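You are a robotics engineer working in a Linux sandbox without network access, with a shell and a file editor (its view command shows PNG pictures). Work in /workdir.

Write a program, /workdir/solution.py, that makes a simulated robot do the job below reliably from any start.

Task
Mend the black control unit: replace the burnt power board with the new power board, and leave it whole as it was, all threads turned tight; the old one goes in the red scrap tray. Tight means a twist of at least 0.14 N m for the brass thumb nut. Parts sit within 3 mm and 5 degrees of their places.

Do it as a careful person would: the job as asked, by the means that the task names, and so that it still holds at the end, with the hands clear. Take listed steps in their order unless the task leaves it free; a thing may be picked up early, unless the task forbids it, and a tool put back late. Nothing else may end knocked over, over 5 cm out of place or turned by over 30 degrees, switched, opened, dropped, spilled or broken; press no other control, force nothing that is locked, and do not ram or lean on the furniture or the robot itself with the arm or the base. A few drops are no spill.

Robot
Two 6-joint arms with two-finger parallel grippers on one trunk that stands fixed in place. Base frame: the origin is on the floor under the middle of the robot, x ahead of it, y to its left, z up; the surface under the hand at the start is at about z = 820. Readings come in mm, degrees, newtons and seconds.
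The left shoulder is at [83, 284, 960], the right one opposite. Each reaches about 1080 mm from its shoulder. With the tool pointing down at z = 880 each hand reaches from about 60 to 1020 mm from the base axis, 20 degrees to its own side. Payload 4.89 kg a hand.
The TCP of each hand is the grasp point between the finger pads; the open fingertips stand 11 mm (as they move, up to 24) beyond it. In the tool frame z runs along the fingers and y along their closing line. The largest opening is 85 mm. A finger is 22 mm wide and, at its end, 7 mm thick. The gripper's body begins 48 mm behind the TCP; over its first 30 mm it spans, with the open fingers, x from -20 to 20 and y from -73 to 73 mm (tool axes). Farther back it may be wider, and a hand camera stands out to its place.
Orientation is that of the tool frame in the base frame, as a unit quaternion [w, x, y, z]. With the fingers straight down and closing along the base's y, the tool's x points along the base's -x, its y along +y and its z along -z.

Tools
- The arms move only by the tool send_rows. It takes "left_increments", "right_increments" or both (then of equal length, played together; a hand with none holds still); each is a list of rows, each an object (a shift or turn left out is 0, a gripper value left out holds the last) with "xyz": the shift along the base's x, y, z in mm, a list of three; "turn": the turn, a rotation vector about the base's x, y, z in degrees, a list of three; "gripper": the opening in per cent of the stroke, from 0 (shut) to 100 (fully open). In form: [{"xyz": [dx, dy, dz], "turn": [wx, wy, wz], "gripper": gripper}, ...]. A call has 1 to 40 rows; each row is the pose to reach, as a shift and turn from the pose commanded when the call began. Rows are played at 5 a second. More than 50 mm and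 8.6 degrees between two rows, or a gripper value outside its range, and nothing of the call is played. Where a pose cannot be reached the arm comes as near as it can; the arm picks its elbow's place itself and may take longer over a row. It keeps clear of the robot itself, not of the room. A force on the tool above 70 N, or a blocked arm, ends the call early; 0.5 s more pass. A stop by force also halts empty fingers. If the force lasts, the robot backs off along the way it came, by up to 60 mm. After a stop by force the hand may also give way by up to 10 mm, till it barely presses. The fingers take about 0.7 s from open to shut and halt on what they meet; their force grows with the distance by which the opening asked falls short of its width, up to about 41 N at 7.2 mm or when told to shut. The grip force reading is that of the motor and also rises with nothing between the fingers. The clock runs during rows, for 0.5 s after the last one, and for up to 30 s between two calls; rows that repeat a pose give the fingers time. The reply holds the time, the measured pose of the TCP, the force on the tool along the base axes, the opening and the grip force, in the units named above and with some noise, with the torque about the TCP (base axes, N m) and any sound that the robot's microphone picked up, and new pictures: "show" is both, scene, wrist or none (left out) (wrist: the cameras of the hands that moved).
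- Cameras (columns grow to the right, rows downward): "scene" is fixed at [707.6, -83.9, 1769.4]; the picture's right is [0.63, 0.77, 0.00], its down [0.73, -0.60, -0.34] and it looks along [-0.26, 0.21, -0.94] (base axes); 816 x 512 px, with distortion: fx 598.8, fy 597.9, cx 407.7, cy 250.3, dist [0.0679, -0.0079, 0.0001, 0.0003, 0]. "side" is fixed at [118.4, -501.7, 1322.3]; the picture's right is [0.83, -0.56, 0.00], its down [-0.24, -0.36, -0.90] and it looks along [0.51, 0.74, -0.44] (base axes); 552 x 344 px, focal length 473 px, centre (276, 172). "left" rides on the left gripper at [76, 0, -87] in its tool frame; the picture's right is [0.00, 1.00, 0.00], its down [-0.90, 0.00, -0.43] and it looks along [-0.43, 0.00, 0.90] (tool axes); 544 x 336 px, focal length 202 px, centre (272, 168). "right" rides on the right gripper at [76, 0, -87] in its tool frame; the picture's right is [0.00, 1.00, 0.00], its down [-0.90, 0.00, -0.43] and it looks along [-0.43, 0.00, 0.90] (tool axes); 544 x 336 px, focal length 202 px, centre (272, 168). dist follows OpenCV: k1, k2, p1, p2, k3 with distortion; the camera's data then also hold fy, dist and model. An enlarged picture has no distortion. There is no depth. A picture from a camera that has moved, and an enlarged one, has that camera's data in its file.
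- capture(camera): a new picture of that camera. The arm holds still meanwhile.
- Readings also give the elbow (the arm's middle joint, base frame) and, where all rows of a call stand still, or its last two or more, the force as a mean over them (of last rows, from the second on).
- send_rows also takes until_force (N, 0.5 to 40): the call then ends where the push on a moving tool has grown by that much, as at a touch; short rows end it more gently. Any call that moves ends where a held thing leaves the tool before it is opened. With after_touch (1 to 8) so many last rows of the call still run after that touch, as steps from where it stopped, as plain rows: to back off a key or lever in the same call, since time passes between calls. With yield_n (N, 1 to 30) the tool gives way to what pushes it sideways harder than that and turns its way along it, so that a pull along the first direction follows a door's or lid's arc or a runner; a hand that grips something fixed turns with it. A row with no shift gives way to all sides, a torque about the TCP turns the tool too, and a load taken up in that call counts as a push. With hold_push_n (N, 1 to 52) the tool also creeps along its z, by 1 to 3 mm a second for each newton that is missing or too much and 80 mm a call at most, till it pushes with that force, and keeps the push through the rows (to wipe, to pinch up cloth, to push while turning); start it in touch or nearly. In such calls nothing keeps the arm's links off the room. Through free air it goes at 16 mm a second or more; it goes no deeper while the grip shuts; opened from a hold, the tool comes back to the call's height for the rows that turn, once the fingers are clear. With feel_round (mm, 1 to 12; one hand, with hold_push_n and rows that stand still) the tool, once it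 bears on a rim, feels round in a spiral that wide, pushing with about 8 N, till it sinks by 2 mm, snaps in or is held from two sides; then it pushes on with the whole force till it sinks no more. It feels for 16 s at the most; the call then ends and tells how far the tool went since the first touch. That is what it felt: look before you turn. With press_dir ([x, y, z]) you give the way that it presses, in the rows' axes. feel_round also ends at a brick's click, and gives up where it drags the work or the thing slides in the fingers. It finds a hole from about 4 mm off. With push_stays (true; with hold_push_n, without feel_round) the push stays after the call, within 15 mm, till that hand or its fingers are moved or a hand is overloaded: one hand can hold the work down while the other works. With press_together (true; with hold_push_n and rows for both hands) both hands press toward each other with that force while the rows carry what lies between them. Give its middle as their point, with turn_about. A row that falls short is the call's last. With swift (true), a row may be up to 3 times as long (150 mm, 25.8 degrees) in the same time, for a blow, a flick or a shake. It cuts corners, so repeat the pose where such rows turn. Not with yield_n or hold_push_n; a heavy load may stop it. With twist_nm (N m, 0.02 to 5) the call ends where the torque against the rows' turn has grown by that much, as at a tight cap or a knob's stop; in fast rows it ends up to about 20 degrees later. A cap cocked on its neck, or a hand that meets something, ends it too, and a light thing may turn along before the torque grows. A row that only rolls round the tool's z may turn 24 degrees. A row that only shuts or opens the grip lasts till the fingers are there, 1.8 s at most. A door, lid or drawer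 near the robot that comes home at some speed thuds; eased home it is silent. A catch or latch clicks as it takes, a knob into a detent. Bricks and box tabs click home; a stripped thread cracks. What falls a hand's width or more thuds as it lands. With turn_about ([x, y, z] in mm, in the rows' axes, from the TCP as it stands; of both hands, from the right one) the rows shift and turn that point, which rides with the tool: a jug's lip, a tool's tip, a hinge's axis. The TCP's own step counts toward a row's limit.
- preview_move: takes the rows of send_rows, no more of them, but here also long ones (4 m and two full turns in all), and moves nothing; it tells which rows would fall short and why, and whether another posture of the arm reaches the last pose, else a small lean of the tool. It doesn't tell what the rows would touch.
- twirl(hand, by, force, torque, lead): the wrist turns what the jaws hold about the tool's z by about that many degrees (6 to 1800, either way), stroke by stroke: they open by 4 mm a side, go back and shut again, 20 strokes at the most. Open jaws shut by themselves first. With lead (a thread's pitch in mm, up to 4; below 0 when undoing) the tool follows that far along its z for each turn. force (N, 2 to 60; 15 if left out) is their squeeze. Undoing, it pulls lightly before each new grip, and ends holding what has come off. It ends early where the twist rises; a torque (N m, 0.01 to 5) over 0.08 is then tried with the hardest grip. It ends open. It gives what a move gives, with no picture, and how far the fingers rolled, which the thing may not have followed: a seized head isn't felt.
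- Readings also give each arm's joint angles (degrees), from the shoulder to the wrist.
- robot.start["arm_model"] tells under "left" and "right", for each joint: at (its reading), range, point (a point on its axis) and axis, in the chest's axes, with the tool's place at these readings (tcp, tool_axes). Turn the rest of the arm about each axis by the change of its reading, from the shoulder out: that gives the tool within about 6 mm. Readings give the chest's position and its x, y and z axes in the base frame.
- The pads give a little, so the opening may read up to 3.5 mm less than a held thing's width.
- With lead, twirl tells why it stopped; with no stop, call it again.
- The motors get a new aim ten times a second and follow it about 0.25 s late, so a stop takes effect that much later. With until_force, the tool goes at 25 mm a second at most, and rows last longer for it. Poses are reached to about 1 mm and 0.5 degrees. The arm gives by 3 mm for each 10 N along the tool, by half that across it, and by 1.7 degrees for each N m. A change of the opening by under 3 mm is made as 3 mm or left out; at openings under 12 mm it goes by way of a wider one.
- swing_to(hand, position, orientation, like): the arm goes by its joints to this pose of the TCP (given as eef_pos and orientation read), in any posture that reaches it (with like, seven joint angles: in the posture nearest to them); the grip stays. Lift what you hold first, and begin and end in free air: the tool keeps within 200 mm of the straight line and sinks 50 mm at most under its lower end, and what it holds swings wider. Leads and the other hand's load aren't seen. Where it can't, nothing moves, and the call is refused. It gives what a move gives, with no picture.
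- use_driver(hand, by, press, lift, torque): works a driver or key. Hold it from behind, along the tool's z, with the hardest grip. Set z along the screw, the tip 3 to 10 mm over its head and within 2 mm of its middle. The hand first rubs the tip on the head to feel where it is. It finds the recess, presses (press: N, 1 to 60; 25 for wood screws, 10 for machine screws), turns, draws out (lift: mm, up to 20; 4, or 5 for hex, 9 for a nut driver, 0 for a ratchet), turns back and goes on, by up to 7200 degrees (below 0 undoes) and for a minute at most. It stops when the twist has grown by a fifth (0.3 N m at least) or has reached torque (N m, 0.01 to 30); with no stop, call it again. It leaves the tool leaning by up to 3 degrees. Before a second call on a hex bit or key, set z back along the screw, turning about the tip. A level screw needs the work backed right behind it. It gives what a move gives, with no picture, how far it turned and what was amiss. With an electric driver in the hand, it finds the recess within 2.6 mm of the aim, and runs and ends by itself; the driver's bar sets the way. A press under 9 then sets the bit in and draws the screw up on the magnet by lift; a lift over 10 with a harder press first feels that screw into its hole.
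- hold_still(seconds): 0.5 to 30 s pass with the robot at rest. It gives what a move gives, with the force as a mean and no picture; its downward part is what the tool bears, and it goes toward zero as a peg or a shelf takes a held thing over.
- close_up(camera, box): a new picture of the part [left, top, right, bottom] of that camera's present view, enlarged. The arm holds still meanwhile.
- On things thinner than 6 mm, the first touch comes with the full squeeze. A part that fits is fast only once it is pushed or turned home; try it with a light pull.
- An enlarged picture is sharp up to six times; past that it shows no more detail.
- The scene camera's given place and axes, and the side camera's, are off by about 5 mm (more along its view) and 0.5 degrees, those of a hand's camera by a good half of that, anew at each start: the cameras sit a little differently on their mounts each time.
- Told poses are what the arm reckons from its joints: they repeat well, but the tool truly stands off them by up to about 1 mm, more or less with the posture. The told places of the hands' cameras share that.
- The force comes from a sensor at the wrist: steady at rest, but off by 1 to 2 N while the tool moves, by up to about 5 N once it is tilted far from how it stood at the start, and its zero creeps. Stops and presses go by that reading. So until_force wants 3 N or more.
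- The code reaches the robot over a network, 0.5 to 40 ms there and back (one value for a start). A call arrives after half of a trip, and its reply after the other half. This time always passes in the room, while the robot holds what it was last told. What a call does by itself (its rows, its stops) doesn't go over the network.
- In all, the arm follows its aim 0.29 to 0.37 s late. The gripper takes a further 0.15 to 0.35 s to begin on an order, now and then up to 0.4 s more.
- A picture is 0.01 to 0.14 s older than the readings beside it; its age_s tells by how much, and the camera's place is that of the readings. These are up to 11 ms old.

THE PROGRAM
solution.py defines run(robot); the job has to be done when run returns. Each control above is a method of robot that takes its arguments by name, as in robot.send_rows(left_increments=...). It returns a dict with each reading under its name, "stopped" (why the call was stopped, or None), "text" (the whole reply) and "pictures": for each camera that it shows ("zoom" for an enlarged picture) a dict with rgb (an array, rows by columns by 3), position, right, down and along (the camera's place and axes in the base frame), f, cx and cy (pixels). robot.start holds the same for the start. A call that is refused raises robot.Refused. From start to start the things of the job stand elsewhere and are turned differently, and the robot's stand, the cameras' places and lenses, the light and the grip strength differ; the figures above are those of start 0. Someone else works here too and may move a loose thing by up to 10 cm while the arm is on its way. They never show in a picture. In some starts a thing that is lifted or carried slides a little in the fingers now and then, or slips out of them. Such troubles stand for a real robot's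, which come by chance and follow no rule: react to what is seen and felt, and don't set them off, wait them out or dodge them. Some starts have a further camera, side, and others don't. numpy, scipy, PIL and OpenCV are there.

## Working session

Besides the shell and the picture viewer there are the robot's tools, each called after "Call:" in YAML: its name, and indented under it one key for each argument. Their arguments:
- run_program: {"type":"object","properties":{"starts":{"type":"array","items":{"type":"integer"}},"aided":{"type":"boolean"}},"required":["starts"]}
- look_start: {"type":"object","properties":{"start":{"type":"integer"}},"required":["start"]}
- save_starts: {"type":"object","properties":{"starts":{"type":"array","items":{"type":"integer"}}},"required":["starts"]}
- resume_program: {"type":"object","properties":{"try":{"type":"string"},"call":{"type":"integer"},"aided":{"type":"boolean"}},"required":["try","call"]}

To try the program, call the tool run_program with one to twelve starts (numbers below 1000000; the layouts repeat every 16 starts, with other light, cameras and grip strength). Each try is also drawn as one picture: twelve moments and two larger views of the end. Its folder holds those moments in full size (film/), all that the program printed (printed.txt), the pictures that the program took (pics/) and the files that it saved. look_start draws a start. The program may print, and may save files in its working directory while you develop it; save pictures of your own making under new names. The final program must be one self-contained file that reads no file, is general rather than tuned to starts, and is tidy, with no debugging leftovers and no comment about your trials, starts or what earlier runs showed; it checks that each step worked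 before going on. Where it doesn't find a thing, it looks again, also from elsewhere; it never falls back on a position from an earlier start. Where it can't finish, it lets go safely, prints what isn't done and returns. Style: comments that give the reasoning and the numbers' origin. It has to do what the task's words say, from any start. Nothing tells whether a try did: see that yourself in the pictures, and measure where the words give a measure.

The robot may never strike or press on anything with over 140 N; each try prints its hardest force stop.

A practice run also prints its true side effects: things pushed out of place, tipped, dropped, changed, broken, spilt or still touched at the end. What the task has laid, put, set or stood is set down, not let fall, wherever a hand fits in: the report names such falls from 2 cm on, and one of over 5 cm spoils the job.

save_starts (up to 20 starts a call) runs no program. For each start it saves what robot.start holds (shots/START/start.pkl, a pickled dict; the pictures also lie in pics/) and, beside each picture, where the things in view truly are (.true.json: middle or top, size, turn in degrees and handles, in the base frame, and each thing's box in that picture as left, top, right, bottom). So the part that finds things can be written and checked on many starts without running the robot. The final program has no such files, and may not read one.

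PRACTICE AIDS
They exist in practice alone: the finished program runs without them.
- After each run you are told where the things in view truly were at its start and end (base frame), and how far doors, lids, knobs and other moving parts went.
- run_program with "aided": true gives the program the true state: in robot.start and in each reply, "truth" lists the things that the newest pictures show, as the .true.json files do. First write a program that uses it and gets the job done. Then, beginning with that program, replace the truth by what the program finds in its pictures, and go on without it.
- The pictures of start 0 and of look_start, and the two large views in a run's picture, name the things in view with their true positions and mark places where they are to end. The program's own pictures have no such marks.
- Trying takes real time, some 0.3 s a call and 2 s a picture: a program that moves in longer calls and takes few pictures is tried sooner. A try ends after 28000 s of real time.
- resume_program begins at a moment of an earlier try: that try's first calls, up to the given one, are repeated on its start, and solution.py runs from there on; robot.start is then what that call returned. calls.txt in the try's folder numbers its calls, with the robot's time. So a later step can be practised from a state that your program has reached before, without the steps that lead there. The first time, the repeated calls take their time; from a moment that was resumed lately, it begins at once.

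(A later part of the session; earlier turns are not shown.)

```bash
cd /workdir/dev; wc -l src/*; cat build.sh; cat src/00_head.py src/10_geometry.py src/20_parts.py
```

```text
   12 src/00_head.py
   55 src/10_geometry.py
  105 src/20_parts.py
  208 src/30_vision.py
  150 src/40_arm.py
  207 src/50_eyes.py
  220 src/60_handling.py
  107 src/65_holding.py
  189 src/70_repair.py
 1253 total
cd /workdir; cat dev/src/*.py > dev/final.py; if [ "$1" = final ]; then cp dev/final.py solution.py; else cat dev/final.py dev/debug.py $1 > solution.py; fi; python -c "import solution" && wc -l solution.py
import itertools
from contextlib import contextmanager
from dataclasses import dataclass

import cv2
import numpy as np
from numpy.linalg import inv, norm
from scipy.ndimage import gaussian_filter1d
from scipy.optimize import least_squares
from scipy.spatial.transform import Rotation


# ----------------------------------------------------------------------------
# Poses: 4 x 4 matrices in the base frame, in mm and degrees.
# ----------------------------------------------------------------------------

UP = np.array([0.0, 0.0, 1.0])


def pose(xyz=(0, 0, 0), turn=(0, 0, 0)):
    """The pose with this shift and this rotation vector."""
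    T = np.eye(4)
    T[:3, :3] = Rotation.from_rotvec(turn, degrees=True).as_matrix()
    T[:3, 3] = xyz
    return T


def flat(x, y, z, yaw=0.0):
    """The pose of a thing that lies level."""
    return pose((x, y, z), (0, 0, yaw))


def lifted(T, height):
    return pose((0, 0, height)) @ T


def apply(T, points):
    return np.asarray(points, float) @ T[:3, :3].T + T[:3, 3]


def turn_of(T):
    return Rotation.from_matrix(T[:3, :3]).as_rotvec(degrees=True)


def yaw_of(T):
    return np.degrees(np.arctan2(T[1, 0], T[0, 0]))


def tilt_of(T):
    return np.degrees(np.arccos(np.clip(T[2, 2], -1, 1)))


def levelled(T):
    return flat(*T[:3, 3], yaw_of(T))


def apart(A, B):
    """Distance and angle between two poses."""
    return norm(A[:3, 3] - B[:3, 3]), norm(turn_of(inv(A) @ B))


def wrap(angle):
    return (angle + 180) % 360 - 180


def heading(angle):
    return np.array([np.cos(np.radians(angle)), np.sin(np.radians(angle)), 0.0])


# ----------------------------------------------------------------------------
# The parts. All sizes are those of the parts themselves, as measured. A part's
# frame lies in the middle of its underside, with x along its length and z up.
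# ----------------------------------------------------------------------------

# Weights on log R, G, B that make a face stand out from what surrounds it.
# Steps in these logs do not change with exposure or colour cast.
CUES = {
    'white': (0.33, 0.33, 0.33), 'dark': (-0.8, -0.2, 0.0),
    'green': (-1.0, 1.3, -0.3), 'blue': (-1.0, 0.0, 1.0),
    'red': (1.0, -1.0, 0.0), 'brass': (0.5, 1.0, -0.5),
}


def box_edge(half, z, cue, at=(0, 0), foot=None, flare=0.0, corner=2.0, step=3.5):
    """Points round a rectangle, a row each: place, foot, outward normal, cue.

    The foot is the edge below it, which forms the outline when seen from that side.
    On the long sides it stands out by flare.
    """
    rows = []
    for axis, side in itertools.product((0, 1), (-1, 1)):
        run = half[1 - axis] - corner
        for s in np.linspace(-run, run, int(2 * run / step) + 2):
            p, n = np.array([*at, z], float), np.zeros(3)
            p[axis] += side * half[axis]
            p[1 - axis] += s
            n[axis] = side
            rows.append([*p, *(p + axis * flare * n)[:2], z if foot is None else foot,
                         *n, *CUES[cue]])
    return np.array(rows)


def round_edge(radius, z, cue, places=((0, 0),), foot=None, count=12):
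    """The same for discs or, with a negative radius, holes."""
    rows = []
    for at, angle in itertools.product(places, np.arange(count) * 360 / count):
        n = heading(angle)
        p = np.array([*at, z]) + radius * n
        rows.append([*p, *p[:2], z if foot is None else foot, *n, *CUES[cue]])
    return np.array(rows)


@dataclass(eq=False)
class Shape:
    half: tuple             # half its length and width
    height: float
    face: float             # height of the face that paint describes
    paint: list             # for the search: colour, weight, half size, middle; later ones cover
    edges: np.ndarray       # for the fit
    tall: bool = False      # its side walls may hide its outline
    grip_z: float = 0.0     # TCP height at which the fingertips end 3 mm over the face beside the grip
    grip_width: float = 0.0


STUDS = ((52, 0), (-52, 0))         # the threaded studs, which also guide logic board and lid
PINS = ((34, -21), (-34, -21))      # the power board's locating pins
STUD_TIP, PIN_TIP, RIM, LID_TOP = 60.0, 13.0, 44.0, 47.0

LABEL = box_edge((35.2, 11.1), 6.6, 'white', at=(0, -27), step=2.5)
LID_PAINT = [('table', 0.25, (80, 57), (0, 0)), ('dark', 0.0, (69, 47), (0, 0)),
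             ('dark', 0.25, (63, 40), (0, 0)), ('dark', 0.25, (63, 11), (0, -27)),
             ('dark', 0.0, (39, 14), (0, -27)), ('white', 0.3, (34, 10), (0, -27))]
LID = Shape((65, 42), 19, 6, LID_PAINT, np.r_[LABEL, box_edge((65, 42), 6, 'dark', foot=3)],
            grip_z=33, grip_width=20.5)
# The case's cooling fins stand out by 3 mm, just under the rim.
UNIT = Shape((65, 42), 64, 47, LID_PAINT + [('brass', 0.2, (13, 13), stud) for stud in STUDS],
             np.r_[LABEL + np.r_[0, 0, 41, 0, 0, 41, np.zeros(6)],
                   box_edge((65, 42), 47, 'dark', foot=37.7, flare=3, corner=11)],
             tall=True, grip_z=74, grip_width=20.5)
CASE = Shape((65, 42), 60, 43,
             [('table', 0.4, (80, 60), (0, 0)), ('dark', 0.0, (69, 48), (0, 0)),
              ('dark', 0.7, (64, 41), (0, 0)), ('table', -1.0, (52, 26), (0, 0))],
             np.r_[box_edge((65, 42), 42.6, 'dark', foot=37.7, flare=3, corner=11),
                   round_edge(1.6, STUD_TIP + 0.2, 'white', STUDS)], tall=True)
LOGIC = Shape((59, 30), 15, 1.7,
              [('blue', -0.6, (68, 39), (0, 0)), ('blue', 1.1, (58, 29), (0, 0)),
               ('blue', -0.3, (12, 8), (0, 0))],
              np.r_[box_edge((59, 30), 1.7, 'blue', foot=0.5),
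                    round_edge(-3.2, 1.7, 'blue', STUDS, foot=0.5),
                    box_edge((12.85, 8.85), 13.8, 'brass', foot=1.7)],
              grip_z=28.7, grip_width=18)
# Holes on one side and capacitors on the other tell which way round a power board lies.
POWER_MARKS = np.r_[round_edge(-2.7, 4, 'green', PINS),
                    round_edge(4.9, 20.3, 'white', ((33.2, 16.1), (-33.2, 16.1)))]
POWER_EDGES = np.r_[box_edge((42, 29), 4, 'green', foot=2.5, step=3), POWER_MARKS,
                    box_edge((21, 4.85), 20.6, 'white', corner=1)]
POWER_PAINT = [('green', -0.6, (51, 38), (0, 0)), ('green', 1.1, (41, 28), (0, 0)),
               ('green', 0.0, (22, 11), (0, 0))]
POWER = Shape((42, 29), 22, 4, POWER_PAINT, POWER_EDGES, grip_z=31.5, grip_width=19)
BURNT = Shape((42, 29), 22, 4, POWER_PAINT + [('green', -0.4, (19, 20), (7, 0))], POWER_EDGES,
              grip_z=31.5, grip_width=19)
NUT = Shape((10, 10), 17, 15, [('brass', -0.6, (19, 19), (0, 0)), ('brass', 0.0, (13, 13), (0, 0)),
                               ('brass', 1.0, (8, 8), (0, 0))],
            np.r_[round_edge(10.05, 17, 'brass', count=32), round_edge(-3.1, 17, 'brass', count=16)],
            grip_z=31, grip_width=20.4)
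TRAY = Shape((67.5, 50), 22, 21, [('red', -0.6, (78, 60), (0, 0)), ('red', 1.0, (66, 49), (0, 0))],
             box_edge((67.5, 50), 21, 'red', corner=12), tall=True)
TRAY_FLOOR = 4.0

# Where the parts sit in the case.
POWER_SEAT, LOGIC_SEAT, LID_SEAT = pose((0, 0, 4)), pose((0, 0, 27.6)), pose((0, 0, 41))
NUT_SEATS = [pose((*stud, 47)) for stud in STUDS]
```

```bash
cd /workdir/dev; cat src/30_vision.py src/40_arm.py
```

```text
# ----------------------------------------------------------------------------
# Seeing: colours find a part roughly, its edges then give its pose.
# ----------------------------------------------------------------------------

class View:
    """An undistorted picture and the pose of the camera that took it."""

    def __init__(self, picture, mount=np.eye(4)):
        self.rgb = np.asarray(picture['rgb'], np.float32)
        self.f = picture['f']
        self.centre = np.array([picture['cx'], picture['cy']]) - 0.5    # counted from a pixel's middle
        self.told = np.eye(4)
        axes = np.array([picture[key] for key in ('right', 'down', 'along')]).T
        self.told[:3, :3] = Rotation.from_matrix(axes).as_matrix()
        self.told[:3, 3] = picture['position']
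        self.mount = mount      # how the camera really sits, against its told pose

    def project(self, points, mount=None):
        """Pixels of base-frame points, and the size of a pixel there in mm."""
        camera = self.told @ (self.mount if mount is None else mount)
        local = (np.asarray(points) - camera[:3, 3]) @ camera[:3, :3]
        pixel = np.maximum(local[..., 2], 1.0) / self.f
        return self.centre + local[..., :2] / pixel[..., None], pixel

    def holds(self, uv, margin=1):
        size = np.array(self.rgb.shape[1::-1])
        return np.all((uv >= margin) & (uv <= size - 1 - margin), axis=-1)

    def sample(self, uv):
        uv = uv.astype(np.float32)
        return cv2.remap(self.rgb, uv[..., 0], uv[..., 1], cv2.INTER_LINEAR,
                         borderMode=cv2.BORDER_REPLICATE)

    def colours(self, grid):
        """For each colour, how well (0 to 1) the points of a grid show it.

        Colours are judged against the tan table top, which takes out exposure and colour cast.
        """
        def tones(rgb):
            r, g, b = np.moveaxis(np.log(cv2.GaussianBlur(rgb, (0, 0), 0.7) + 8), -1, 0)
            return np.array([(r + g + b) / 3, r - g, g - b])

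        def ramp(value, zero, one):
            return np.clip((value - zero) / (one - zero), 0, 1)

        all_over = tones(self.rgb)
        tan = (all_over[0] > 4) & (abs(all_over[1] - 0.3) < 0.18) & (abs(all_over[2] - 0.35) < 0.22)
        table = np.median(all_over[:, tan], axis=1) if tan.mean() > 0.02 else [4.95, 0.22, 0.29]
        uv = self.project(grid)[0]
        light, red, yellow = tones(self.sample(uv)) - np.reshape(table, (3, 1, 1))
        # The table is redder than grey by 0.22 and yellower by 0.29.
        grey = ramp(np.hypot(red + 0.22, yellow + 0.29), 0.26, 0.16)
        maps = {
            'table': ramp(np.hypot(red, yellow), 0.19, 0.09) * ramp(abs(light + 0.2), 0.72, 0.52),
            'dark': grey * ramp(light, 0.15, -0.1),
            'white': grey * ramp(light, 0.0, 0.25),
            'green': ramp(red, -0.27, -0.4) * ramp(yellow, -0.3, -0.2),
            'blue': ramp(yellow, -0.42, -0.55) * ramp(red, -0.2, -0.3),
            'red': ramp(red, 0.2, 0.35) * ramp(yellow, 0.05, -0.05),
            'brass': ramp(yellow, 0.08, 0.22) * ramp(abs(red), 0.4, 0.25),
        }
        return {name: (value * self.holds(uv)).astype(np.float32) for name, value in maps.items()}


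def level_grid(middle, radius, z, cell):
    steps = np.arange(-radius, radius + 1, cell)
    x, y = np.meshgrid(middle[0] + steps, middle[1] + steps)
    return np.stack([x, y, np.full_like(x, z)], axis=-1)


def seek(view, shape, middle, radius, z):
    """Likely poses, best first, of a part that lies level at height z: (score, pose) pairs."""
    cell = 1.5 if shape is NUT else 3.0
    grid = level_grid(middle, radius + shape.half[0], z + shape.face, cell)
    maps = view.colours(grid)
    around = level_grid((0, 0), cell * np.ceil(norm(shape.paint[0][2]) / cell), 0, cell)
    yaws = [0] if shape is NUT else range(0, 360, 8)
    scores = []
    for yaw in yaws:
        local = apply(flat(0, 0, 0, -yaw), around)[..., :2]
        owner = np.full(local.shape[:2], -1)
        for i, (_, _, half, at) in enumerate(shape.paint):
            owner[np.all(abs(local - at) <= half, axis=-1)] = i
        kernels = {}
        for i, (colour, weight, _, _) in enumerate(shape.paint):
            kernels[colour] = kernels.get(colour, 0) + weight * (owner == i) / np.sum(owner == i)
        scores.append(sum(cv2.filter2D(maps[colour], -1, kernel, borderType=cv2.BORDER_CONSTANT)
                          for colour, kernel in kernels.items()))
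    best, turn = np.max(scores, axis=0), np.argmax(scores, axis=0)
    found = []
    while len(found) < 3 and best.max() > 0.3:
        at = np.unravel_index(best.argmax(), best.shape)
        found.append((best[at], flat(*grid[at][:2], z, yaws[turn[at]])))
        best[norm(grid - grid[at], axis=-1) < 1.6 * shape.half[1]] = 0
    return found


def match_edges(view, edges, T, reach):
    """Seek each edge point of a part at T in the picture, up to reach mm across its edge.

    Returns the points (part frame), where they were found, the edges' normals in the
    picture, which points are in view and which were found.
    """
    top, foot, outward, cue = (edges[:, i:i + 3] for i in (0, 3, 6, 9))
    uv, pixel = view.project(apply(T, top))
    along = view.project(apply(T, top + np.cross(UP, outward)))[0] - uv
    along /= norm(along, axis=1, keepdims=True) + 1e-9
    across = along[:, ::-1] * (-1, 1)
    foot_uv = view.project(apply(T, foot))[0]
    use_foot = np.sum((foot_uv - uv) * across, axis=1, keepdims=True) > 0
    points, uv = np.where(use_foot, foot, top), np.where(use_foot, foot_uv, uv)
    shown = view.holds(uv, margin=4)

    span = max(reach / np.median(pixel), 2.0)
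    step = max(0.5, span / 30)
    offsets = np.arange(-np.ceil(span / step) - 6, np.ceil(span / step) + 7) * step
    line = uv[:, None] + offsets[None, :, None] * across[:, None]
    colour = np.mean([view.sample(line + k * along[:, None]) for k in (-1.2, 0, 1.2)], axis=0)
    # The 8 grey levels added keep the grain of black faces from counting as an edge.
    level = np.einsum('nkc,nc->nk', np.log(colour + 8), cue)
    fall = -5 * gaussian_filter1d(level, 2.0, axis=1, order=1)      # about the step's height
    peak = (fall >= np.roll(fall, 1, 1)) & (fall >= np.roll(fall, -1, 1)) & (abs(offsets) <= span)
    merit = peak * np.sqrt(np.maximum(fall, 0)) * np.exp(-0.35 * (offsets / span) ** 2)
    best = np.argmax(merit, axis=1)
    found = shown & ((fall * peak)[np.arange(len(edges)), best] > 0.15)
    # Logs pull an edge toward its dark side, so its place is taken from the plain colours.
    change = np.sum(gaussian_filter1d(colour, 1.0, axis=1, order=1) ** 2, axis=2)
    weight = (change + 1e-6) * (abs(np.arange(len(offsets)) - best[:, None]) <= 4)
    place = uv + (weight @ offsets / weight.sum(axis=1))[:, None] * across
    return points, place, across, shown, found


def edge_misfit(view, matched, T, mount=None):
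    """How far, in pixels, each point that was found lies off its edge."""
    points, place, across, _, found = matched
    return found * np.sum((view.project(apply(T, points), mount)[0] - place) * across, axis=1)


def clear_edges(view, shape, T):
    """The edges of a part, less those of its outline behind which its own wall shows."""
    if not shape.tall:
        return shape.edges
    place, outward = shape.edges[:, :3], shape.edges[:, 6:9]
    outline = np.any(abs(place[:, :2]) >= shape.half, axis=1)
    facing = np.sum((apply(inv(T), view.told[:3, 3]) - place) * outward, axis=1) > -3
    return shape.edges[~(outline & facing)]


def agreement(view, edges, T):
    """The share of a part's edge points that the picture bears out.

    It is the lesser of two shares, along and across the part, because a part
    that has shifted lengthwise still bears out its long sides.
    """
    matched = match_edges(view, edges, T, 1.0)
    shown, found = matched[3:]
    tolerance = max(1.5, 0.4 / view.project(T[:3, 3])[1])
    good = found & (abs(edge_misfit(view, matched, T)) < tolerance)
    weight = edges[:, 6:8] ** 2
    return np.min(good @ weight / np.maximum(shown @ weight, weight.sum(axis=0) / 2 + 1))


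def fit(views, shape, guess, slack, reach, calibrate=False):
    """Move a part's pose until its edges lie on those in the pictures; returns pose and agreement.

    slack: how far the guess may be off along and about the part's axes (mm, degrees).
    reach: how far from the guess edges are sought at first (mm).
    With calibrate, the mount of the views' camera is fitted too.
    """
    # The mount's slack is the stated error of a hand's camera.
    slack = np.array([*slack, *([3, 3, 3, 0.4, 0.4, 0.4] if calibrate else [])], float)
    edges = [clear_edges(view, shape, guess) for view in views]
    x = np.zeros(len(slack))

    def unpack(x):
        d = x * slack
        return guess @ pose(d[:3], d[3:6]), pose(d[6:9], d[9:]) if calibrate else None

    def misfit(x):
        T, mount = unpack(x)
        return np.concatenate([edge_misfit(v, m, T, mount) for v, m in zip(views, matches)])

    for reach in np.r_[np.geomspace(reach, 1.0, 4), 1.0]:
        T = unpack(x)[0]
        matches = [match_edges(v, e, T, reach) for v, e in zip(views, edges)]
        # Ever narrower weights let go of points that fell on fingers, shadows or other things.
        widest = max(1.0, 0.5 * reach / views[0].project(T[:3, 3])[1])
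        for width in np.geomspace(widest, max(0.7, widest / 4), 4):
            weight = 1 / (1 + (misfit(x) / width) ** 2) / width
            x = least_squares(lambda x: np.r_[misfit(x) * weight, x], x, method='lm', max_nfev=40).x
        if calibrate:
            for view in views:
                view.mount = unpack(x)[1]
    T = unpack(x)[0]
    return T, np.mean([agreement(v, e, T) for v, e in zip(views, edges)])


def clearance(view, grid):
    """For each point of a grid on the table, how far (mm) bare table top reaches round it."""
    uv, pixel = view.project(grid)
    cell = grid[0, 1, 0] - grid[0, 0, 0]
    # Seen coarsely or at a flat angle, a small thing such as a fuse would be missed.
    rise = view.told[2, 3] - grid[..., 2]
    sharp = pixel * norm(grid - view.told[:3, 3], axis=-1) / np.maximum(rise, 1) < 3.5
    bare = sharp & (view.colours(grid)['table'] > 0.6)
    return cell * cv2.distanceTransform(np.pad(bare, 1).astype(np.uint8), cv2.DIST_L2, 5)[1:-1, 1:-1]


# ----------------------------------------------------------------------------
# Moving.
# ----------------------------------------------------------------------------

DOWN = pose(turn=(0, 180, 0))       # fingers straight down, the camera toward -x
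OPEN = 85.0                         # largest opening
FINGERTIP = 24.0                    # how far nearly shut fingers reach beyond the TCP
WRIST_TURN = 166.0                  # the wrist's last joint ends at 175 degrees either way


class GiveUp(Exception):
    """The job cannot go on; the message says why."""


class Arm:
    """One arm with its hand and camera. Poses are those of the tool."""

    def __init__(self, robot, name, readings):
        self.robot, self.name, self.readings = robot, name, readings
        self.side = 1 if name == 'right' else -1
        self.base = np.add(robot.start['chest position'], robot.start['arm_model'][name]['point'][0])
        self.aim = self.tool        # the commanded pose, from which rows count
        self.lens = inv(self.tool) @ View(robot.start['pictures'][name]).told
        self.mount = np.eye(4)

    def read(self, key):
        return np.array(self.readings[f'{self.name}_{key}'], float)

    @property
    def tool(self):
        w, x, y, z = self.read('orientation')
        return pose(self.read('eef_pos'), Rotation.from_quat([x, y, z, w]).as_rotvec(degrees=True))

    def bearing(self, point):
        """Direction of the plane that the arm bends in, which passes 134 mm outside its wrist."""
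        x, y = point[:2] - self.base[:2]
        return np.degrees(np.arctan2(y, x) - self.side * np.arcsin(134 / max(np.hypot(x, y), 135)))

    def split(self, T):
        """A pose as x, y, z, lean about x and y, and the wrist's turn from its middle."""
        axis = np.cross(-UP, T[:3, 2])
        lean = axis / (norm(axis) + 1e-12) * (180 - tilt_of(T))
        yaw = yaw_of(pose(turn=-lean) @ T @ DOWN)
        return np.r_[T[:3, 3], lean[:2], wrap(yaw - self.bearing(T[:3, 3]))]

    def join(self, values):
        point, lean, turn = values[:3], values[3:5], values[5]
        return pose(point, (*lean, 0)) @ flat(0, 0, 0, turn + self.bearing(point)) @ DOWN

    def upright(self, point, turn=0.0):
        return self.join(np.r_[point, 0, 0, turn])

    def links(self, T):
        """The ends of the arm's links from the elbow to the palm, or None if T is out of reach.

        The lengths are those of arm_model; 8 mm of the full stretch are kept in hand.
        Each wrist joint's housing stands out behind it by about 45 mm.
        """
        along = T[:3, 2]
        third = T[:3, 3] - 242 * along
        inward = heading(self.bearing(third) + 90 * self.side)
        link = self.side * np.cross(along, inward)
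        link /= norm(link)
        second = third - 100 * link
        first = second - 134 * inward
        line = first - self.base
        length = norm(line)
        if not 200 < length < 425 + 392 - 8 or abs(self.split(T)[5]) > WRIST_TURN + 2:
            return None
        part = (length ** 2 + 425 ** 2 - 392 ** 2) / (2 * length)
        over = self.side * np.cross(line, inward) * np.sqrt(425 ** 2 - part ** 2)
        elbow = self.base + (line * part + over) / length
        return np.array([(elbow, first), (first - 20 * inward, second), (second - 20 * link, third),
                         (third - 20 * along, T[:3, 3] - 90 * along)])

    def reaches(self, *poses):
        return all(self.links(T) is not None for T in poses)

    def balls(self, T, opening):
        """Forearm, wrist, fingers, camera and the box behind the hand as balls: x, y, z, radius."""
        links = self.links(T)
        axes = np.linspace(links[:, 0], links[:, 1], 12).reshape(-1, 3)
        hand = [(0, side * (opening / 2 + out), z, radius) for side in (-1, 1)
                for out, z, radius in ((4, 8, 12), (10, -15, 15), (12, -45, 21))]
        hand = np.array(hand + [(76, 0, -97, 32), (-35, 0, -115, 30)], float)
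        return np.r_[np.c_[axes, np.full(len(axes), 43)], np.c_[apply(T, hand[:, :3]), hand[:, 3]]]

    def path(self, start, end, step=45.0, roll=22.0):
        """Poses on the straight way to end that keep the wrist within its range."""
        a, b = self.split(start), self.split(end)
        spin = b[5] + self.bearing(b[:3]) - a[5] - self.bearing(a[:3])
        count = max(1, norm(b[:3] - a[:3]) / step, abs(spin) / roll + norm(b[3:5] - a[3:5]) / 8)
        return [self.join(values) for values in np.linspace(a, b, int(np.ceil(count)) + 1)[1:]]

    def play(self, steps, **options):
        """Send poses, each with an opening in mm or None, as one call; returns its reply."""
        rows = []
        for T, opening in steps:
            rows.append({'xyz': (T - self.aim)[:3, 3].tolist(),
                         'turn': turn_of(T @ inv(self.aim)).tolist()})
            if opening is not None:
                rows[-1]['gripper'] = 100 * opening / OPEN
        reply = self.robot.send_rows(**{f'{self.name}_increments': rows}, **options)
        self.readings.update(reply)
        self.aim = self.tool if reply['stopped'] or 'hold_push_n' in options else steps[-1][0]
        return reply

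    def move(self, T, opening=None, step=45.0):
        """A move through free air; the last pose is repeated so that the arm has come to rest."""
        for _ in range(3):
            # swift only lets the wrist roll at its usual speed while the hand travels.
            steps = [(P, opening) for P in self.path(self.aim, T, step) + [T]]
            reply = self.play(steps[:40], swift=True)
            distance, angle = apart(self.tool, T)
            if reply['stopped'] and 'held thing' not in reply['stopped']:
                break
            if distance < 2.5 and angle < 1.5:
                return
            self.aim = self.tool
        raise GiveUp(f'the {self.name} arm did not get where it was sent ({reply["stopped"]})')

    def settle(self, T):
        """Move to T and take out what the arm's friction and earlier stops have left over."""
        self.move(T)
        for _ in range(2):
            distance, angle = apart(self.tool, T)
            if distance < 0.25 and angle < 0.2:
                break
            self.aim = self.tool
            self.move(T)

    def feel(self, T, gently, force=4.0):
        """Move to T until something is touched, the last gently mm at 10 mm/s; tells if so.

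        A stop takes a third of a second, in which the push grows by 3 N for each mm.
        """
        share = min(1.0, gently / (apart(self.aim, T)[0] + 1e-9))
        near = self.join(share * self.split(self.aim) + (1 - share) * self.split(T))
        poses = self.path(self.aim, near, 5, 8) + self.path(near, T, 2, 8)
        return bool(self.play([(P, None) for P in poses + [T]], until_force=force)['stopped'])

    def set_fingers(self, opening):
        self.play([(self.aim, opening), (self.aim, None)])


def gap(a, b):
    """The free space between two sets of balls."""
    return np.min(norm(a[:, None, :3] - b[:, :3], axis=-1) - a[:, None, 3] - b[:, 3])
```

```bash
cd /workdir/dev; cat src/50_eyes.py src/60_handling.py
```

```text
# ----------------------------------------------------------------------------
# Keeping track of the things on the bench.
# ----------------------------------------------------------------------------

TRANSIT = 112.0         # TCP over the table at which a held part clears the unit's nuts by 15 mm
CELL = 3.0              # of the chart of bare table
SURE = 0.5              # agreement from which a fit counts; fingers and tall parts hide the rest
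LEVEL_SLACK = (5, 5, 0.2, 0.05, 0.05, 5)    # a part that lies flat on a known support
FREE_SLACK = (5, 5, 6, 5, 5, 5)             # one that may lie on anything
HELD_SLACK = (4, 1.5, 2, 1, 4, 1)           # the pads let a part slide and tip only in their plane


@dataclass(eq=False)
class Thing:
    name: str
    shape: Shape
    at: np.ndarray = None       # its pose when last seen


class Bench:
    """The robot, the things of the job and the ways to find them."""

    def __init__(self, robot):
        self.robot = robot
        readings = dict(robot.start)
        self.arms = {name: Arm(robot, name, readings) for name in ('right', 'left')}
        self.hand, self.helper = self.arms.values()     # the one that works, the one that holds
        self.fixed_cameras = [name for name in ('scene', 'side') if name in robot.start['pictures']]
        self.level = 820.0      # the stated height of the table, until it has been measured
        self.case = Thing('control unit', UNIT)
        self.new = Thing('new power board', POWER)
        self.tray = Thing('scrap tray', TRAY)
        self.lid = Thing('lid', LID)
        self.logic = Thing('logic board', LOGIC)
        self.burnt = Thing('burnt power board', BURNT)
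        self.nuts = [Thing('first thumb nut', NUT), Thing('second thumb nut', NUT)]
        self.held = None        # the arm and the thing in its fingers
        self.things = [self.case, self.new, self.tray, self.lid, self.logic, self.burnt, *self.nuts]
        self.grid = level_grid((650, 0), 600, self.level, CELL)
        self.room = np.zeros(self.grid.shape[:2])       # the bare table round each grid point

    def hover(self, T, height=TRANSIT):
        return lifted(T, max(0.0, self.level + height - T[2, 3]))

    def rest_pose(self, arm):
        """High in front of its own shoulder, an arm is out of the other's way and of the cameras'."""
        return arm.upright(arm.base + (340, 0, 210))

    def rise(self, arm):
        if arm.aim[2, 3] < self.level + TRANSIT - 3:
            arm.move(self.hover(arm.aim), step=25)

    def rest(self, arm):
        if apart(arm.aim, self.rest_pose(arm))[0] > 10:
            self.rise(arm)
            arm.move(self.rest_pose(arm))

    def travel(self, arm, T, opening=None):
        """Bring a hand over T, above all things, with the other arm out of the way."""
        self.rest(self.helper if arm is self.hand else self.hand)
        self.rise(arm)
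        arm.move(self.hover(T), opening)

    def view(self, camera, shape=None, T=None, margin=12):
        """A new picture: a close-up of a part at T, or all that the camera sees. None if T is out of it."""
        frame = View(self.robot.start['pictures'][camera])
        if camera in self.arms:
            arm = self.arms[camera]
            frame.told, frame.mount = arm.tool @ arm.lens, arm.mount
        size = np.array(frame.rgb.shape[1::-1])
        low, high = np.zeros(2), size
        if shape:
            x, y = np.add(shape.half, margin)
            corners = list(itertools.product((-x, x), (-y, y), (shape.face, shape.height)))
            uv = frame.project(apply(T, corners))[0]
            middle = (uv.min(axis=0) + uv.max(axis=0)) / 2
            if not frame.holds(middle):
                return None
            half = np.maximum(uv.max(axis=0) - middle, size / 12)    # sharp up to six times
            low, high = np.maximum(middle - half, 0), np.minimum(middle + half, size)
        reply = self.robot.close_up(camera=camera, box=[int(edge) for edge in (*low, *high)])
        return View(reply['pictures']['zoom'], frame.mount)

    def confirm(self, camera, thing, guess=None):
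        """Look closely for a thing at a guess, or where it was; if it is there, note its pose."""
        guess = thing.at if guess is None else guess
        view = self.view(camera, thing.shape, guess)
        if view is None:
            return False
        # Of the two ways round, the last known one holds unless the other fits clearly better.
        turned = guess @ flat(0, 0, 0, 180)
        if thing.at is not None and apart(turned, thing.at)[1] < apart(guess, thing.at)[1]:
            guess, turned = turned, guess
        for slack in (LEVEL_SLACK, FREE_SLACK):
            T, score = fit([view], thing.shape, guess, slack, 6)
            if thing.shape in (POWER, BURNT):
                other, other_score = fit([view], thing.shape, T @ flat(0, 0, 0, 180), slack, 3)
                if other_score > score + 0.05:
                    T, score = other, other_score
            if score > SURE + (0.1 if slack is LEVEL_SLACK else 0):
                thing.at = T
                return True
        return False

    def sight(self, camera, thing, radius):
        """Seek a thing in a camera's whole view, within radius of where it was."""
        view = self.view(camera)
        if thing.at is None:
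            middle, heights = (700, 0), [self.level]
        else:
            # A part that slipped may lie on the table, in the case or on its rim.
            middle, heights = thing.at[:2, 3], [thing.at[2, 3]]
            if thing not in (self.case, self.tray):
                heights += [z for z in self.level + np.array([0, 22, RIM]) if abs(z - heights[0]) > 6]
        twins = [other.at for other in self.things if other is not thing and other.at is not None
                 and other.shape.half == thing.shape.half and thing.shape in (NUT, POWER, BURNT)]
        guesses = sum((seek(view, thing.shape, middle, radius, z) for z in heights), [])
        guesses = [T for _, T in sorted(guesses, key=lambda guess: -guess[0])
                   if all(norm((T - twin)[:2, 3]) > thing.shape.half[1] * 1.5 for twin in twins)]
        for guess in guesses[:4]:
            # Colours do not tell which way round the open case and the logic board lie.
            if thing.shape in (CASE, LOGIC) and apart(guess, thing.at)[1] > 90:
                guess = guess @ flat(0, 0, 0, 180)
            if self.confirm(camera, thing, guess):
                return True
        return False

    def search(self, thing):
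        """Seek a thing with every camera and from several places."""
        if any(self.sight(camera, thing, 500) for camera in self.fixed_cameras):
            return
        places = [(550, -200), (750, -150), (650, 50), (450, 50)]
        if thing.at is not None:
            places.insert(0, thing.at[:2, 3])
        for place in places:
            for turn in (0, 110, -110):
                self.travel(self.hand, self.lookout(place, turn), OPEN)
                if self.sight(self.hand.name, thing, 500):
                    return
        self.rest(self.hand)
        if not any(self.sight(camera, thing, 500) for camera in self.fixed_cameras):
            raise GiveUp(f'the {thing.name} is nowhere to be seen')

    def lookout(self, place, turn, height=210):
        """A pose high over a place, or as near to that as the hand reaches."""
        point = np.r_[place[:2], self.level + height]
        while not self.hand.reaches(self.hand.upright(point, turn)):
            way = self.hand.base + (500, 0, 0) - point
            point[:2] += 10 * way[:2] / norm(way[:2])
        return self.hand.upright(point, turn)

    def find(self, thing, vantage):
        """Make sure of a thing's pose from close by; vantage gives the arm and its pose for that.

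        Things may have been moved or have fallen, so this ends only when the thing
        is seen where the hand was sent for it.
        """
        for _ in range(5):
            arm, T = vantage()
            self.travel(arm, T, OPEN)
            expected = thing.at
            if not (self.confirm(arm.name, thing) or self.sight(arm.name, thing, 130)):
                self.search(thing)
            elif max(apart(expected, thing.at)) < 12:
                return
        raise GiveUp(f'the {thing.name} cannot be seen clearly')

    def survey(self):
        """Find the things, chart the bare table and calibrate the working hand's camera."""
        self.rest(self.helper)
        for thing in (self.case, self.new, self.tray):
            self.search(thing)
        hand, case = self.hand, self.case
        # From near the unit, its size in the picture gives the table's height within a few mm.
        self.find(case, lambda: (hand, self.lookout(case.at[:, 3], -120)))
        views = []
        for height, turn in ((210, -120), (210, 0), (210, 120),
                             (TRANSIT, 120), (TRANSIT, 0), (TRANSIT, -120)):
            self.travel(hand, self.lookout(case.at[:, 3], turn, height))
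            views.append(self.view(hand.name, UNIT, case.at))
            if height > TRANSIT:
                self.room = np.maximum(self.room, clearance(self.view(hand.name), self.grid))
        # Only the true mount makes the unit stand at one place in all these views.
        case.at, score = fit(views, UNIT, flat(*case.at[:2, 3], self.level, yaw_of(case.at)),
                             LEVEL_SLACK, 8, calibrate=True)
        if score < SURE:
            raise GiveUp('the hand camera could not be calibrated')
        hand.mount = views[0].mount
        self.room = np.maximum(self.room, clearance(self.view('scene'), self.grid))

    def spots(self, thing):
        """Poses on bare table for a thing, the handiest first."""
        radius = max(norm(thing.shape.half), 35)    # a nut needs room for the fingers
        room = self.room.copy()
        for other in self.things:
            if other is not thing and other.at is not None:
                distance = norm(self.grid[..., :2] - other.at[:2, 3], axis=-1)
                room = np.minimum(room, distance - max(norm(other.shape.half), 25))
        # Near the unit, but gladly a little farther if that is well away from edges and clutter.
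        cost = norm(self.grid - self.case.at[:3, 3], axis=-1) - 1.5 * np.minimum(self.room, 110)
        cost[room < radius + 10] = np.inf
        while np.isfinite(cost.min()):
            point = self.grid[np.unravel_index(cost.argmin(), cost.shape)]
            cost[norm(self.grid - point, axis=-1) < 20] = np.inf
            yield [flat(*point[:2], self.level, yaw) for yaw in range(0, 360, 20)]


# ----------------------------------------------------------------------------
# Picking up, carrying and putting down.
# ----------------------------------------------------------------------------

class Slipped(Exception):
    """A part is not, or no longer, in the fingers."""


def grip_pose(shape, turn=0.0, lean=0.0):
    """The tool's pose in the frame of a part that it holds.

    It leans about the fingers' closing line, through the middle of their rounded ends;
    a positive lean brings the camera up.
    """
    height = shape.grip_z - 13 + 5 * abs(np.sin(np.radians(lean)))
    return flat(0, 0, height, turn) @ pose(turn=(0, lean, 0)) @ pose((0, 0, 13)) @ DOWN


@dataclass
class Plan:
    arm: Arm
    grip: np.ndarray
    goal: np.ndarray


class Handling(Bench):

    def plan(self, thing, start, goals, exact=False):
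        """How to bring a thing from start to one of the goals, or None.

        Exact work is done upright by the calibrated hand. Otherwise a far place is reached
        by the other arm or by leaning: up to 25 degrees with the camera low, beyond which
        it would no longer clear the unit, and up to 30 between the studs.
        """
        leans = [0] if exact else [0, 12, -12, 20, -20, 25, -25, 30]
        if not exact and norm((start - self.case.at)[:2, 3]) > 60:
            leans.append(40)
        turns = range(0, 360, 30) if thing.shape is NUT else (0, 180)
        for lean, arm in itertools.product(leans, [self.hand] if exact else [self.hand, self.helper]):
            options = []
            for grip in (grip_pose(thing.shape, turn, lean) for turn in turns):
                if not arm.reaches(start @ grip, self.hover(start @ grip)):
                    continue
                now, first = arm.split(arm.aim)[5], arm.split(start @ grip)[5]
                for goal in goals:
                    last = arm.split(goal @ grip)[5]
                    # Little rolling, and well within the wrist's range.
                    cost = abs(first - now) + abs(last - first) + 10 * max(0, abs(last) - 150)
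                    options.append((cost, Plan(arm, grip, goal)))
            for _, plan in sorted(options, key=lambda option: option[0]):
                if arm.reaches(plan.goal @ plan.grip, self.hover(plan.goal @ plan.grip)):
                    return plan
        return None

    def parking(self, thing, then=None, exact=True):
        """A plan that takes a thing to bare table, from where it can go on to the goals then."""
        for goals in itertools.islice(self.spots(thing), 80):
            if then is not None:
                goals = [goal for goal in goals if self.plan(thing, goal, then, exact)]
            elif not self.hand.reaches(self.hover(self.hand.upright(goals[0][:3, 3]), TRANSIT + 15)):
                continue
            plan = goals and self.plan(thing, thing.at, goals)
            if plan:
                return plan
        raise GiveUp(f'there is no bare place within reach for the {thing.name}')

    def straddle(self, arm, thing, T):
        """Lower the open fingers round a thing that has just been found."""
        # 6 mm of room on either side; a nut's neighbours, the lid's fins, allow no more.
        crosswise = abs((inv(thing.at) @ T)[1, 1]) > 0.5 or thing.shape is NUT
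        arm.move(self.hover(T), (thing.shape.grip_width if crosswise else 26) + 11.5)
        above = lifted(T, 18)       # the fingertips are still over the thing's top
        blocked = arm.aim[2, 3] > above[2, 3] + 3 and arm.feel(above, 0)
        if blocked or arm.feel(T, 8) or apart(arm.tool, T)[0] > 3:
            self.rise(arm)
            raise Slipped(f'something was in the way of the fingers at the {thing.name}')

    def grasp(self, arm, thing, grip):
        self.straddle(arm, thing, thing.at @ grip)
        self.unloaded = arm.read('force')[2]
        arm.set_fingers(0)
        self.held = (arm, thing)
        self.grip = inv(thing.at) @ arm.tool
        self.grip = self.grip @ pose((0, inv(self.grip)[1, 3], 0))     # the fingers centre it
        self.check_hold()
        self.seeming = self.seeming_grip(self.grip)

    def check_hold(self):
        """Every part's grip is 18 to 26 mm wide; the reading may be 3.5 mm under that."""
        arm, thing = self.held
        if not 14 < arm.read('gripper_width') < 30:
            self.held = None
            if arm.aim[2, 3] < self.level + TRANSIT - 3:
                arm.set_fingers(max(32, arm.read('gripper_width') + 6))
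            self.rise(arm)
            raise Slipped(f'the {thing.name} is not in the fingers')
        thing.at = arm.tool @ inv(self.grip)

    def lift(self):
        """Draw the held part straight up, slowly while studs or pins still guide it."""
        arm, thing = self.held
        arm.move(lifted(arm.aim, min(35, self.level + TRANSIT - arm.aim[2, 3])), step=6)
        self.check_hold()
        self.rise(arm)
        self.check_hold()

    def carry(self, T):
        """Bring the hand over T; if the part falls on the way, its pose tells where to look for it."""
        arm, thing = self.held
        try:
            self.travel(arm, T)
        finally:
            self.check_hold()

    def seeming_grip(self, guess):
        """The grip on the held part as the hand's camera shows it, or None."""
        arm, thing = self.held
        view = self.view(arm.name, thing.shape, arm.tool @ inv(guess))
        tool = view.told @ inv(arm.lens)
        # The slack is given in the tool's axes.
        slack = np.r_[abs(guess[:3, :3]) @ HELD_SLACK[:3], abs(guess[:3, :3]) @ HELD_SLACK[3:]]
        for reach in (4, 10):
            T, score = fit([view], thing.shape, tool @ inv(guess), slack, reach)
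            if score > 0.3:         # the fingers hide up to half of it
                return inv(T) @ tool
        return None

    def regard(self):
        """Follow the held part if it has slid in the fingers.

        This close, the camera is off by 1 to 2 mm, more than a part is known to from its
        pick. So only the change since then counts, and only if it shows across the line of sight.
        """
        arm, thing = self.held
        before = self.grip if self.seeming is None else self.seeming
        now = self.seeming_grip(before)
        if now is None:
            return
        top = (0, 0, thing.shape.face)
        shift = apply(inv(now), top) - apply(inv(before), top)
        sight = apply(inv(before), top) - arm.lens[:3, 3]
        across = norm(np.cross(shift, sight)) / norm(sight)
        LOG('      regard', thing.name, shift, 'across %.2f' % across, 'turn', turn_of(inv(now) @ before))
        if across > 0.8 or apart(before, now)[1] > 2:
            self.grip, self.seeming = now @ inv(before) @ self.grip, now

    def lower(self, goal, entry):
        """Lower the held part onto goal, slowly from entry mm over it; returns how high it stopped."""
        arm, thing = self.held
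        T = goal @ self.grip
        start = lifted(T, min(entry + 5, self.level + TRANSIT - T[2, 3]))
        if arm.aim[2, 3] > start[2, 3] + 12:
            arm.move(self.hover(T))
            if arm.feel(lifted(start, 4), 0):
                return (arm.tool - T)[2, 3]
        arm.settle(start)
        arm.feel(lifted(T, -6), entry + 11)
        self.check_hold()
        return (arm.tool - T)[2, 3]

    def release(self):
        arm, thing = self.held
        thing.at = arm.tool @ inv(self.grip)
        arm.set_fingers(arm.read('gripper_width') + 12)
        self.held = None
        self.rise(arm)

    def set_down(self, plan):
        """Set the held part down on the table or in the tray."""
        arm, thing = self.held
        self.carry(plan.goal @ plan.grip)
        self.regard()
        height = self.lower(plan.goal, 3)
        if height > 5:
            self.rise(arm)
            raise GiveUp(f'the {thing.name} could not be set down')
        self.release()
        thing.at = plan.goal
        self.find(thing, lambda: (arm, arm.aim))

    def fetch(self, thing, planner):
        """Find a thing, plan its way and pick it up; returns the plan."""
        plans = []

        def vantage():
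            plans.append(planner())
            return plans[-1].arm, thing.at @ plans[-1].grip

        self.find(thing, vantage)
        self.grasp(plans[-1].arm, thing, plans[-1].grip)
        self.lift()
        return plans[-1]

    def retry(self, step, *arguments):
        """Do a step again, from finding its part on, if that part got away."""
        for attempt in range(5):
            try:
                return step(*arguments)
            except Slipped as slip:
                print(f'Trying again: {slip}.')
                reason = slip
        raise GiveUp(reason)

    def park(self, thing):
        self.set_down(self.fetch(thing, lambda: self.parking(thing)))

    def take(self, thing, goals, exact):
        """Pick a thing up so that it can be brought to one of the goals; returns the plan.

        If no single grip serves both places, it is first set down nearer.
        """
        for _ in range(3):
            plan = self.fetch(thing, lambda: self.plan(thing, thing.at, goals, exact)
                              or self.parking(thing, goals, exact))
            if any(plan.goal is goal for goal in goals):
                return plan
            self.set_down(plan)
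        raise GiveUp(f'the {thing.name} cannot be brought to its place')
```

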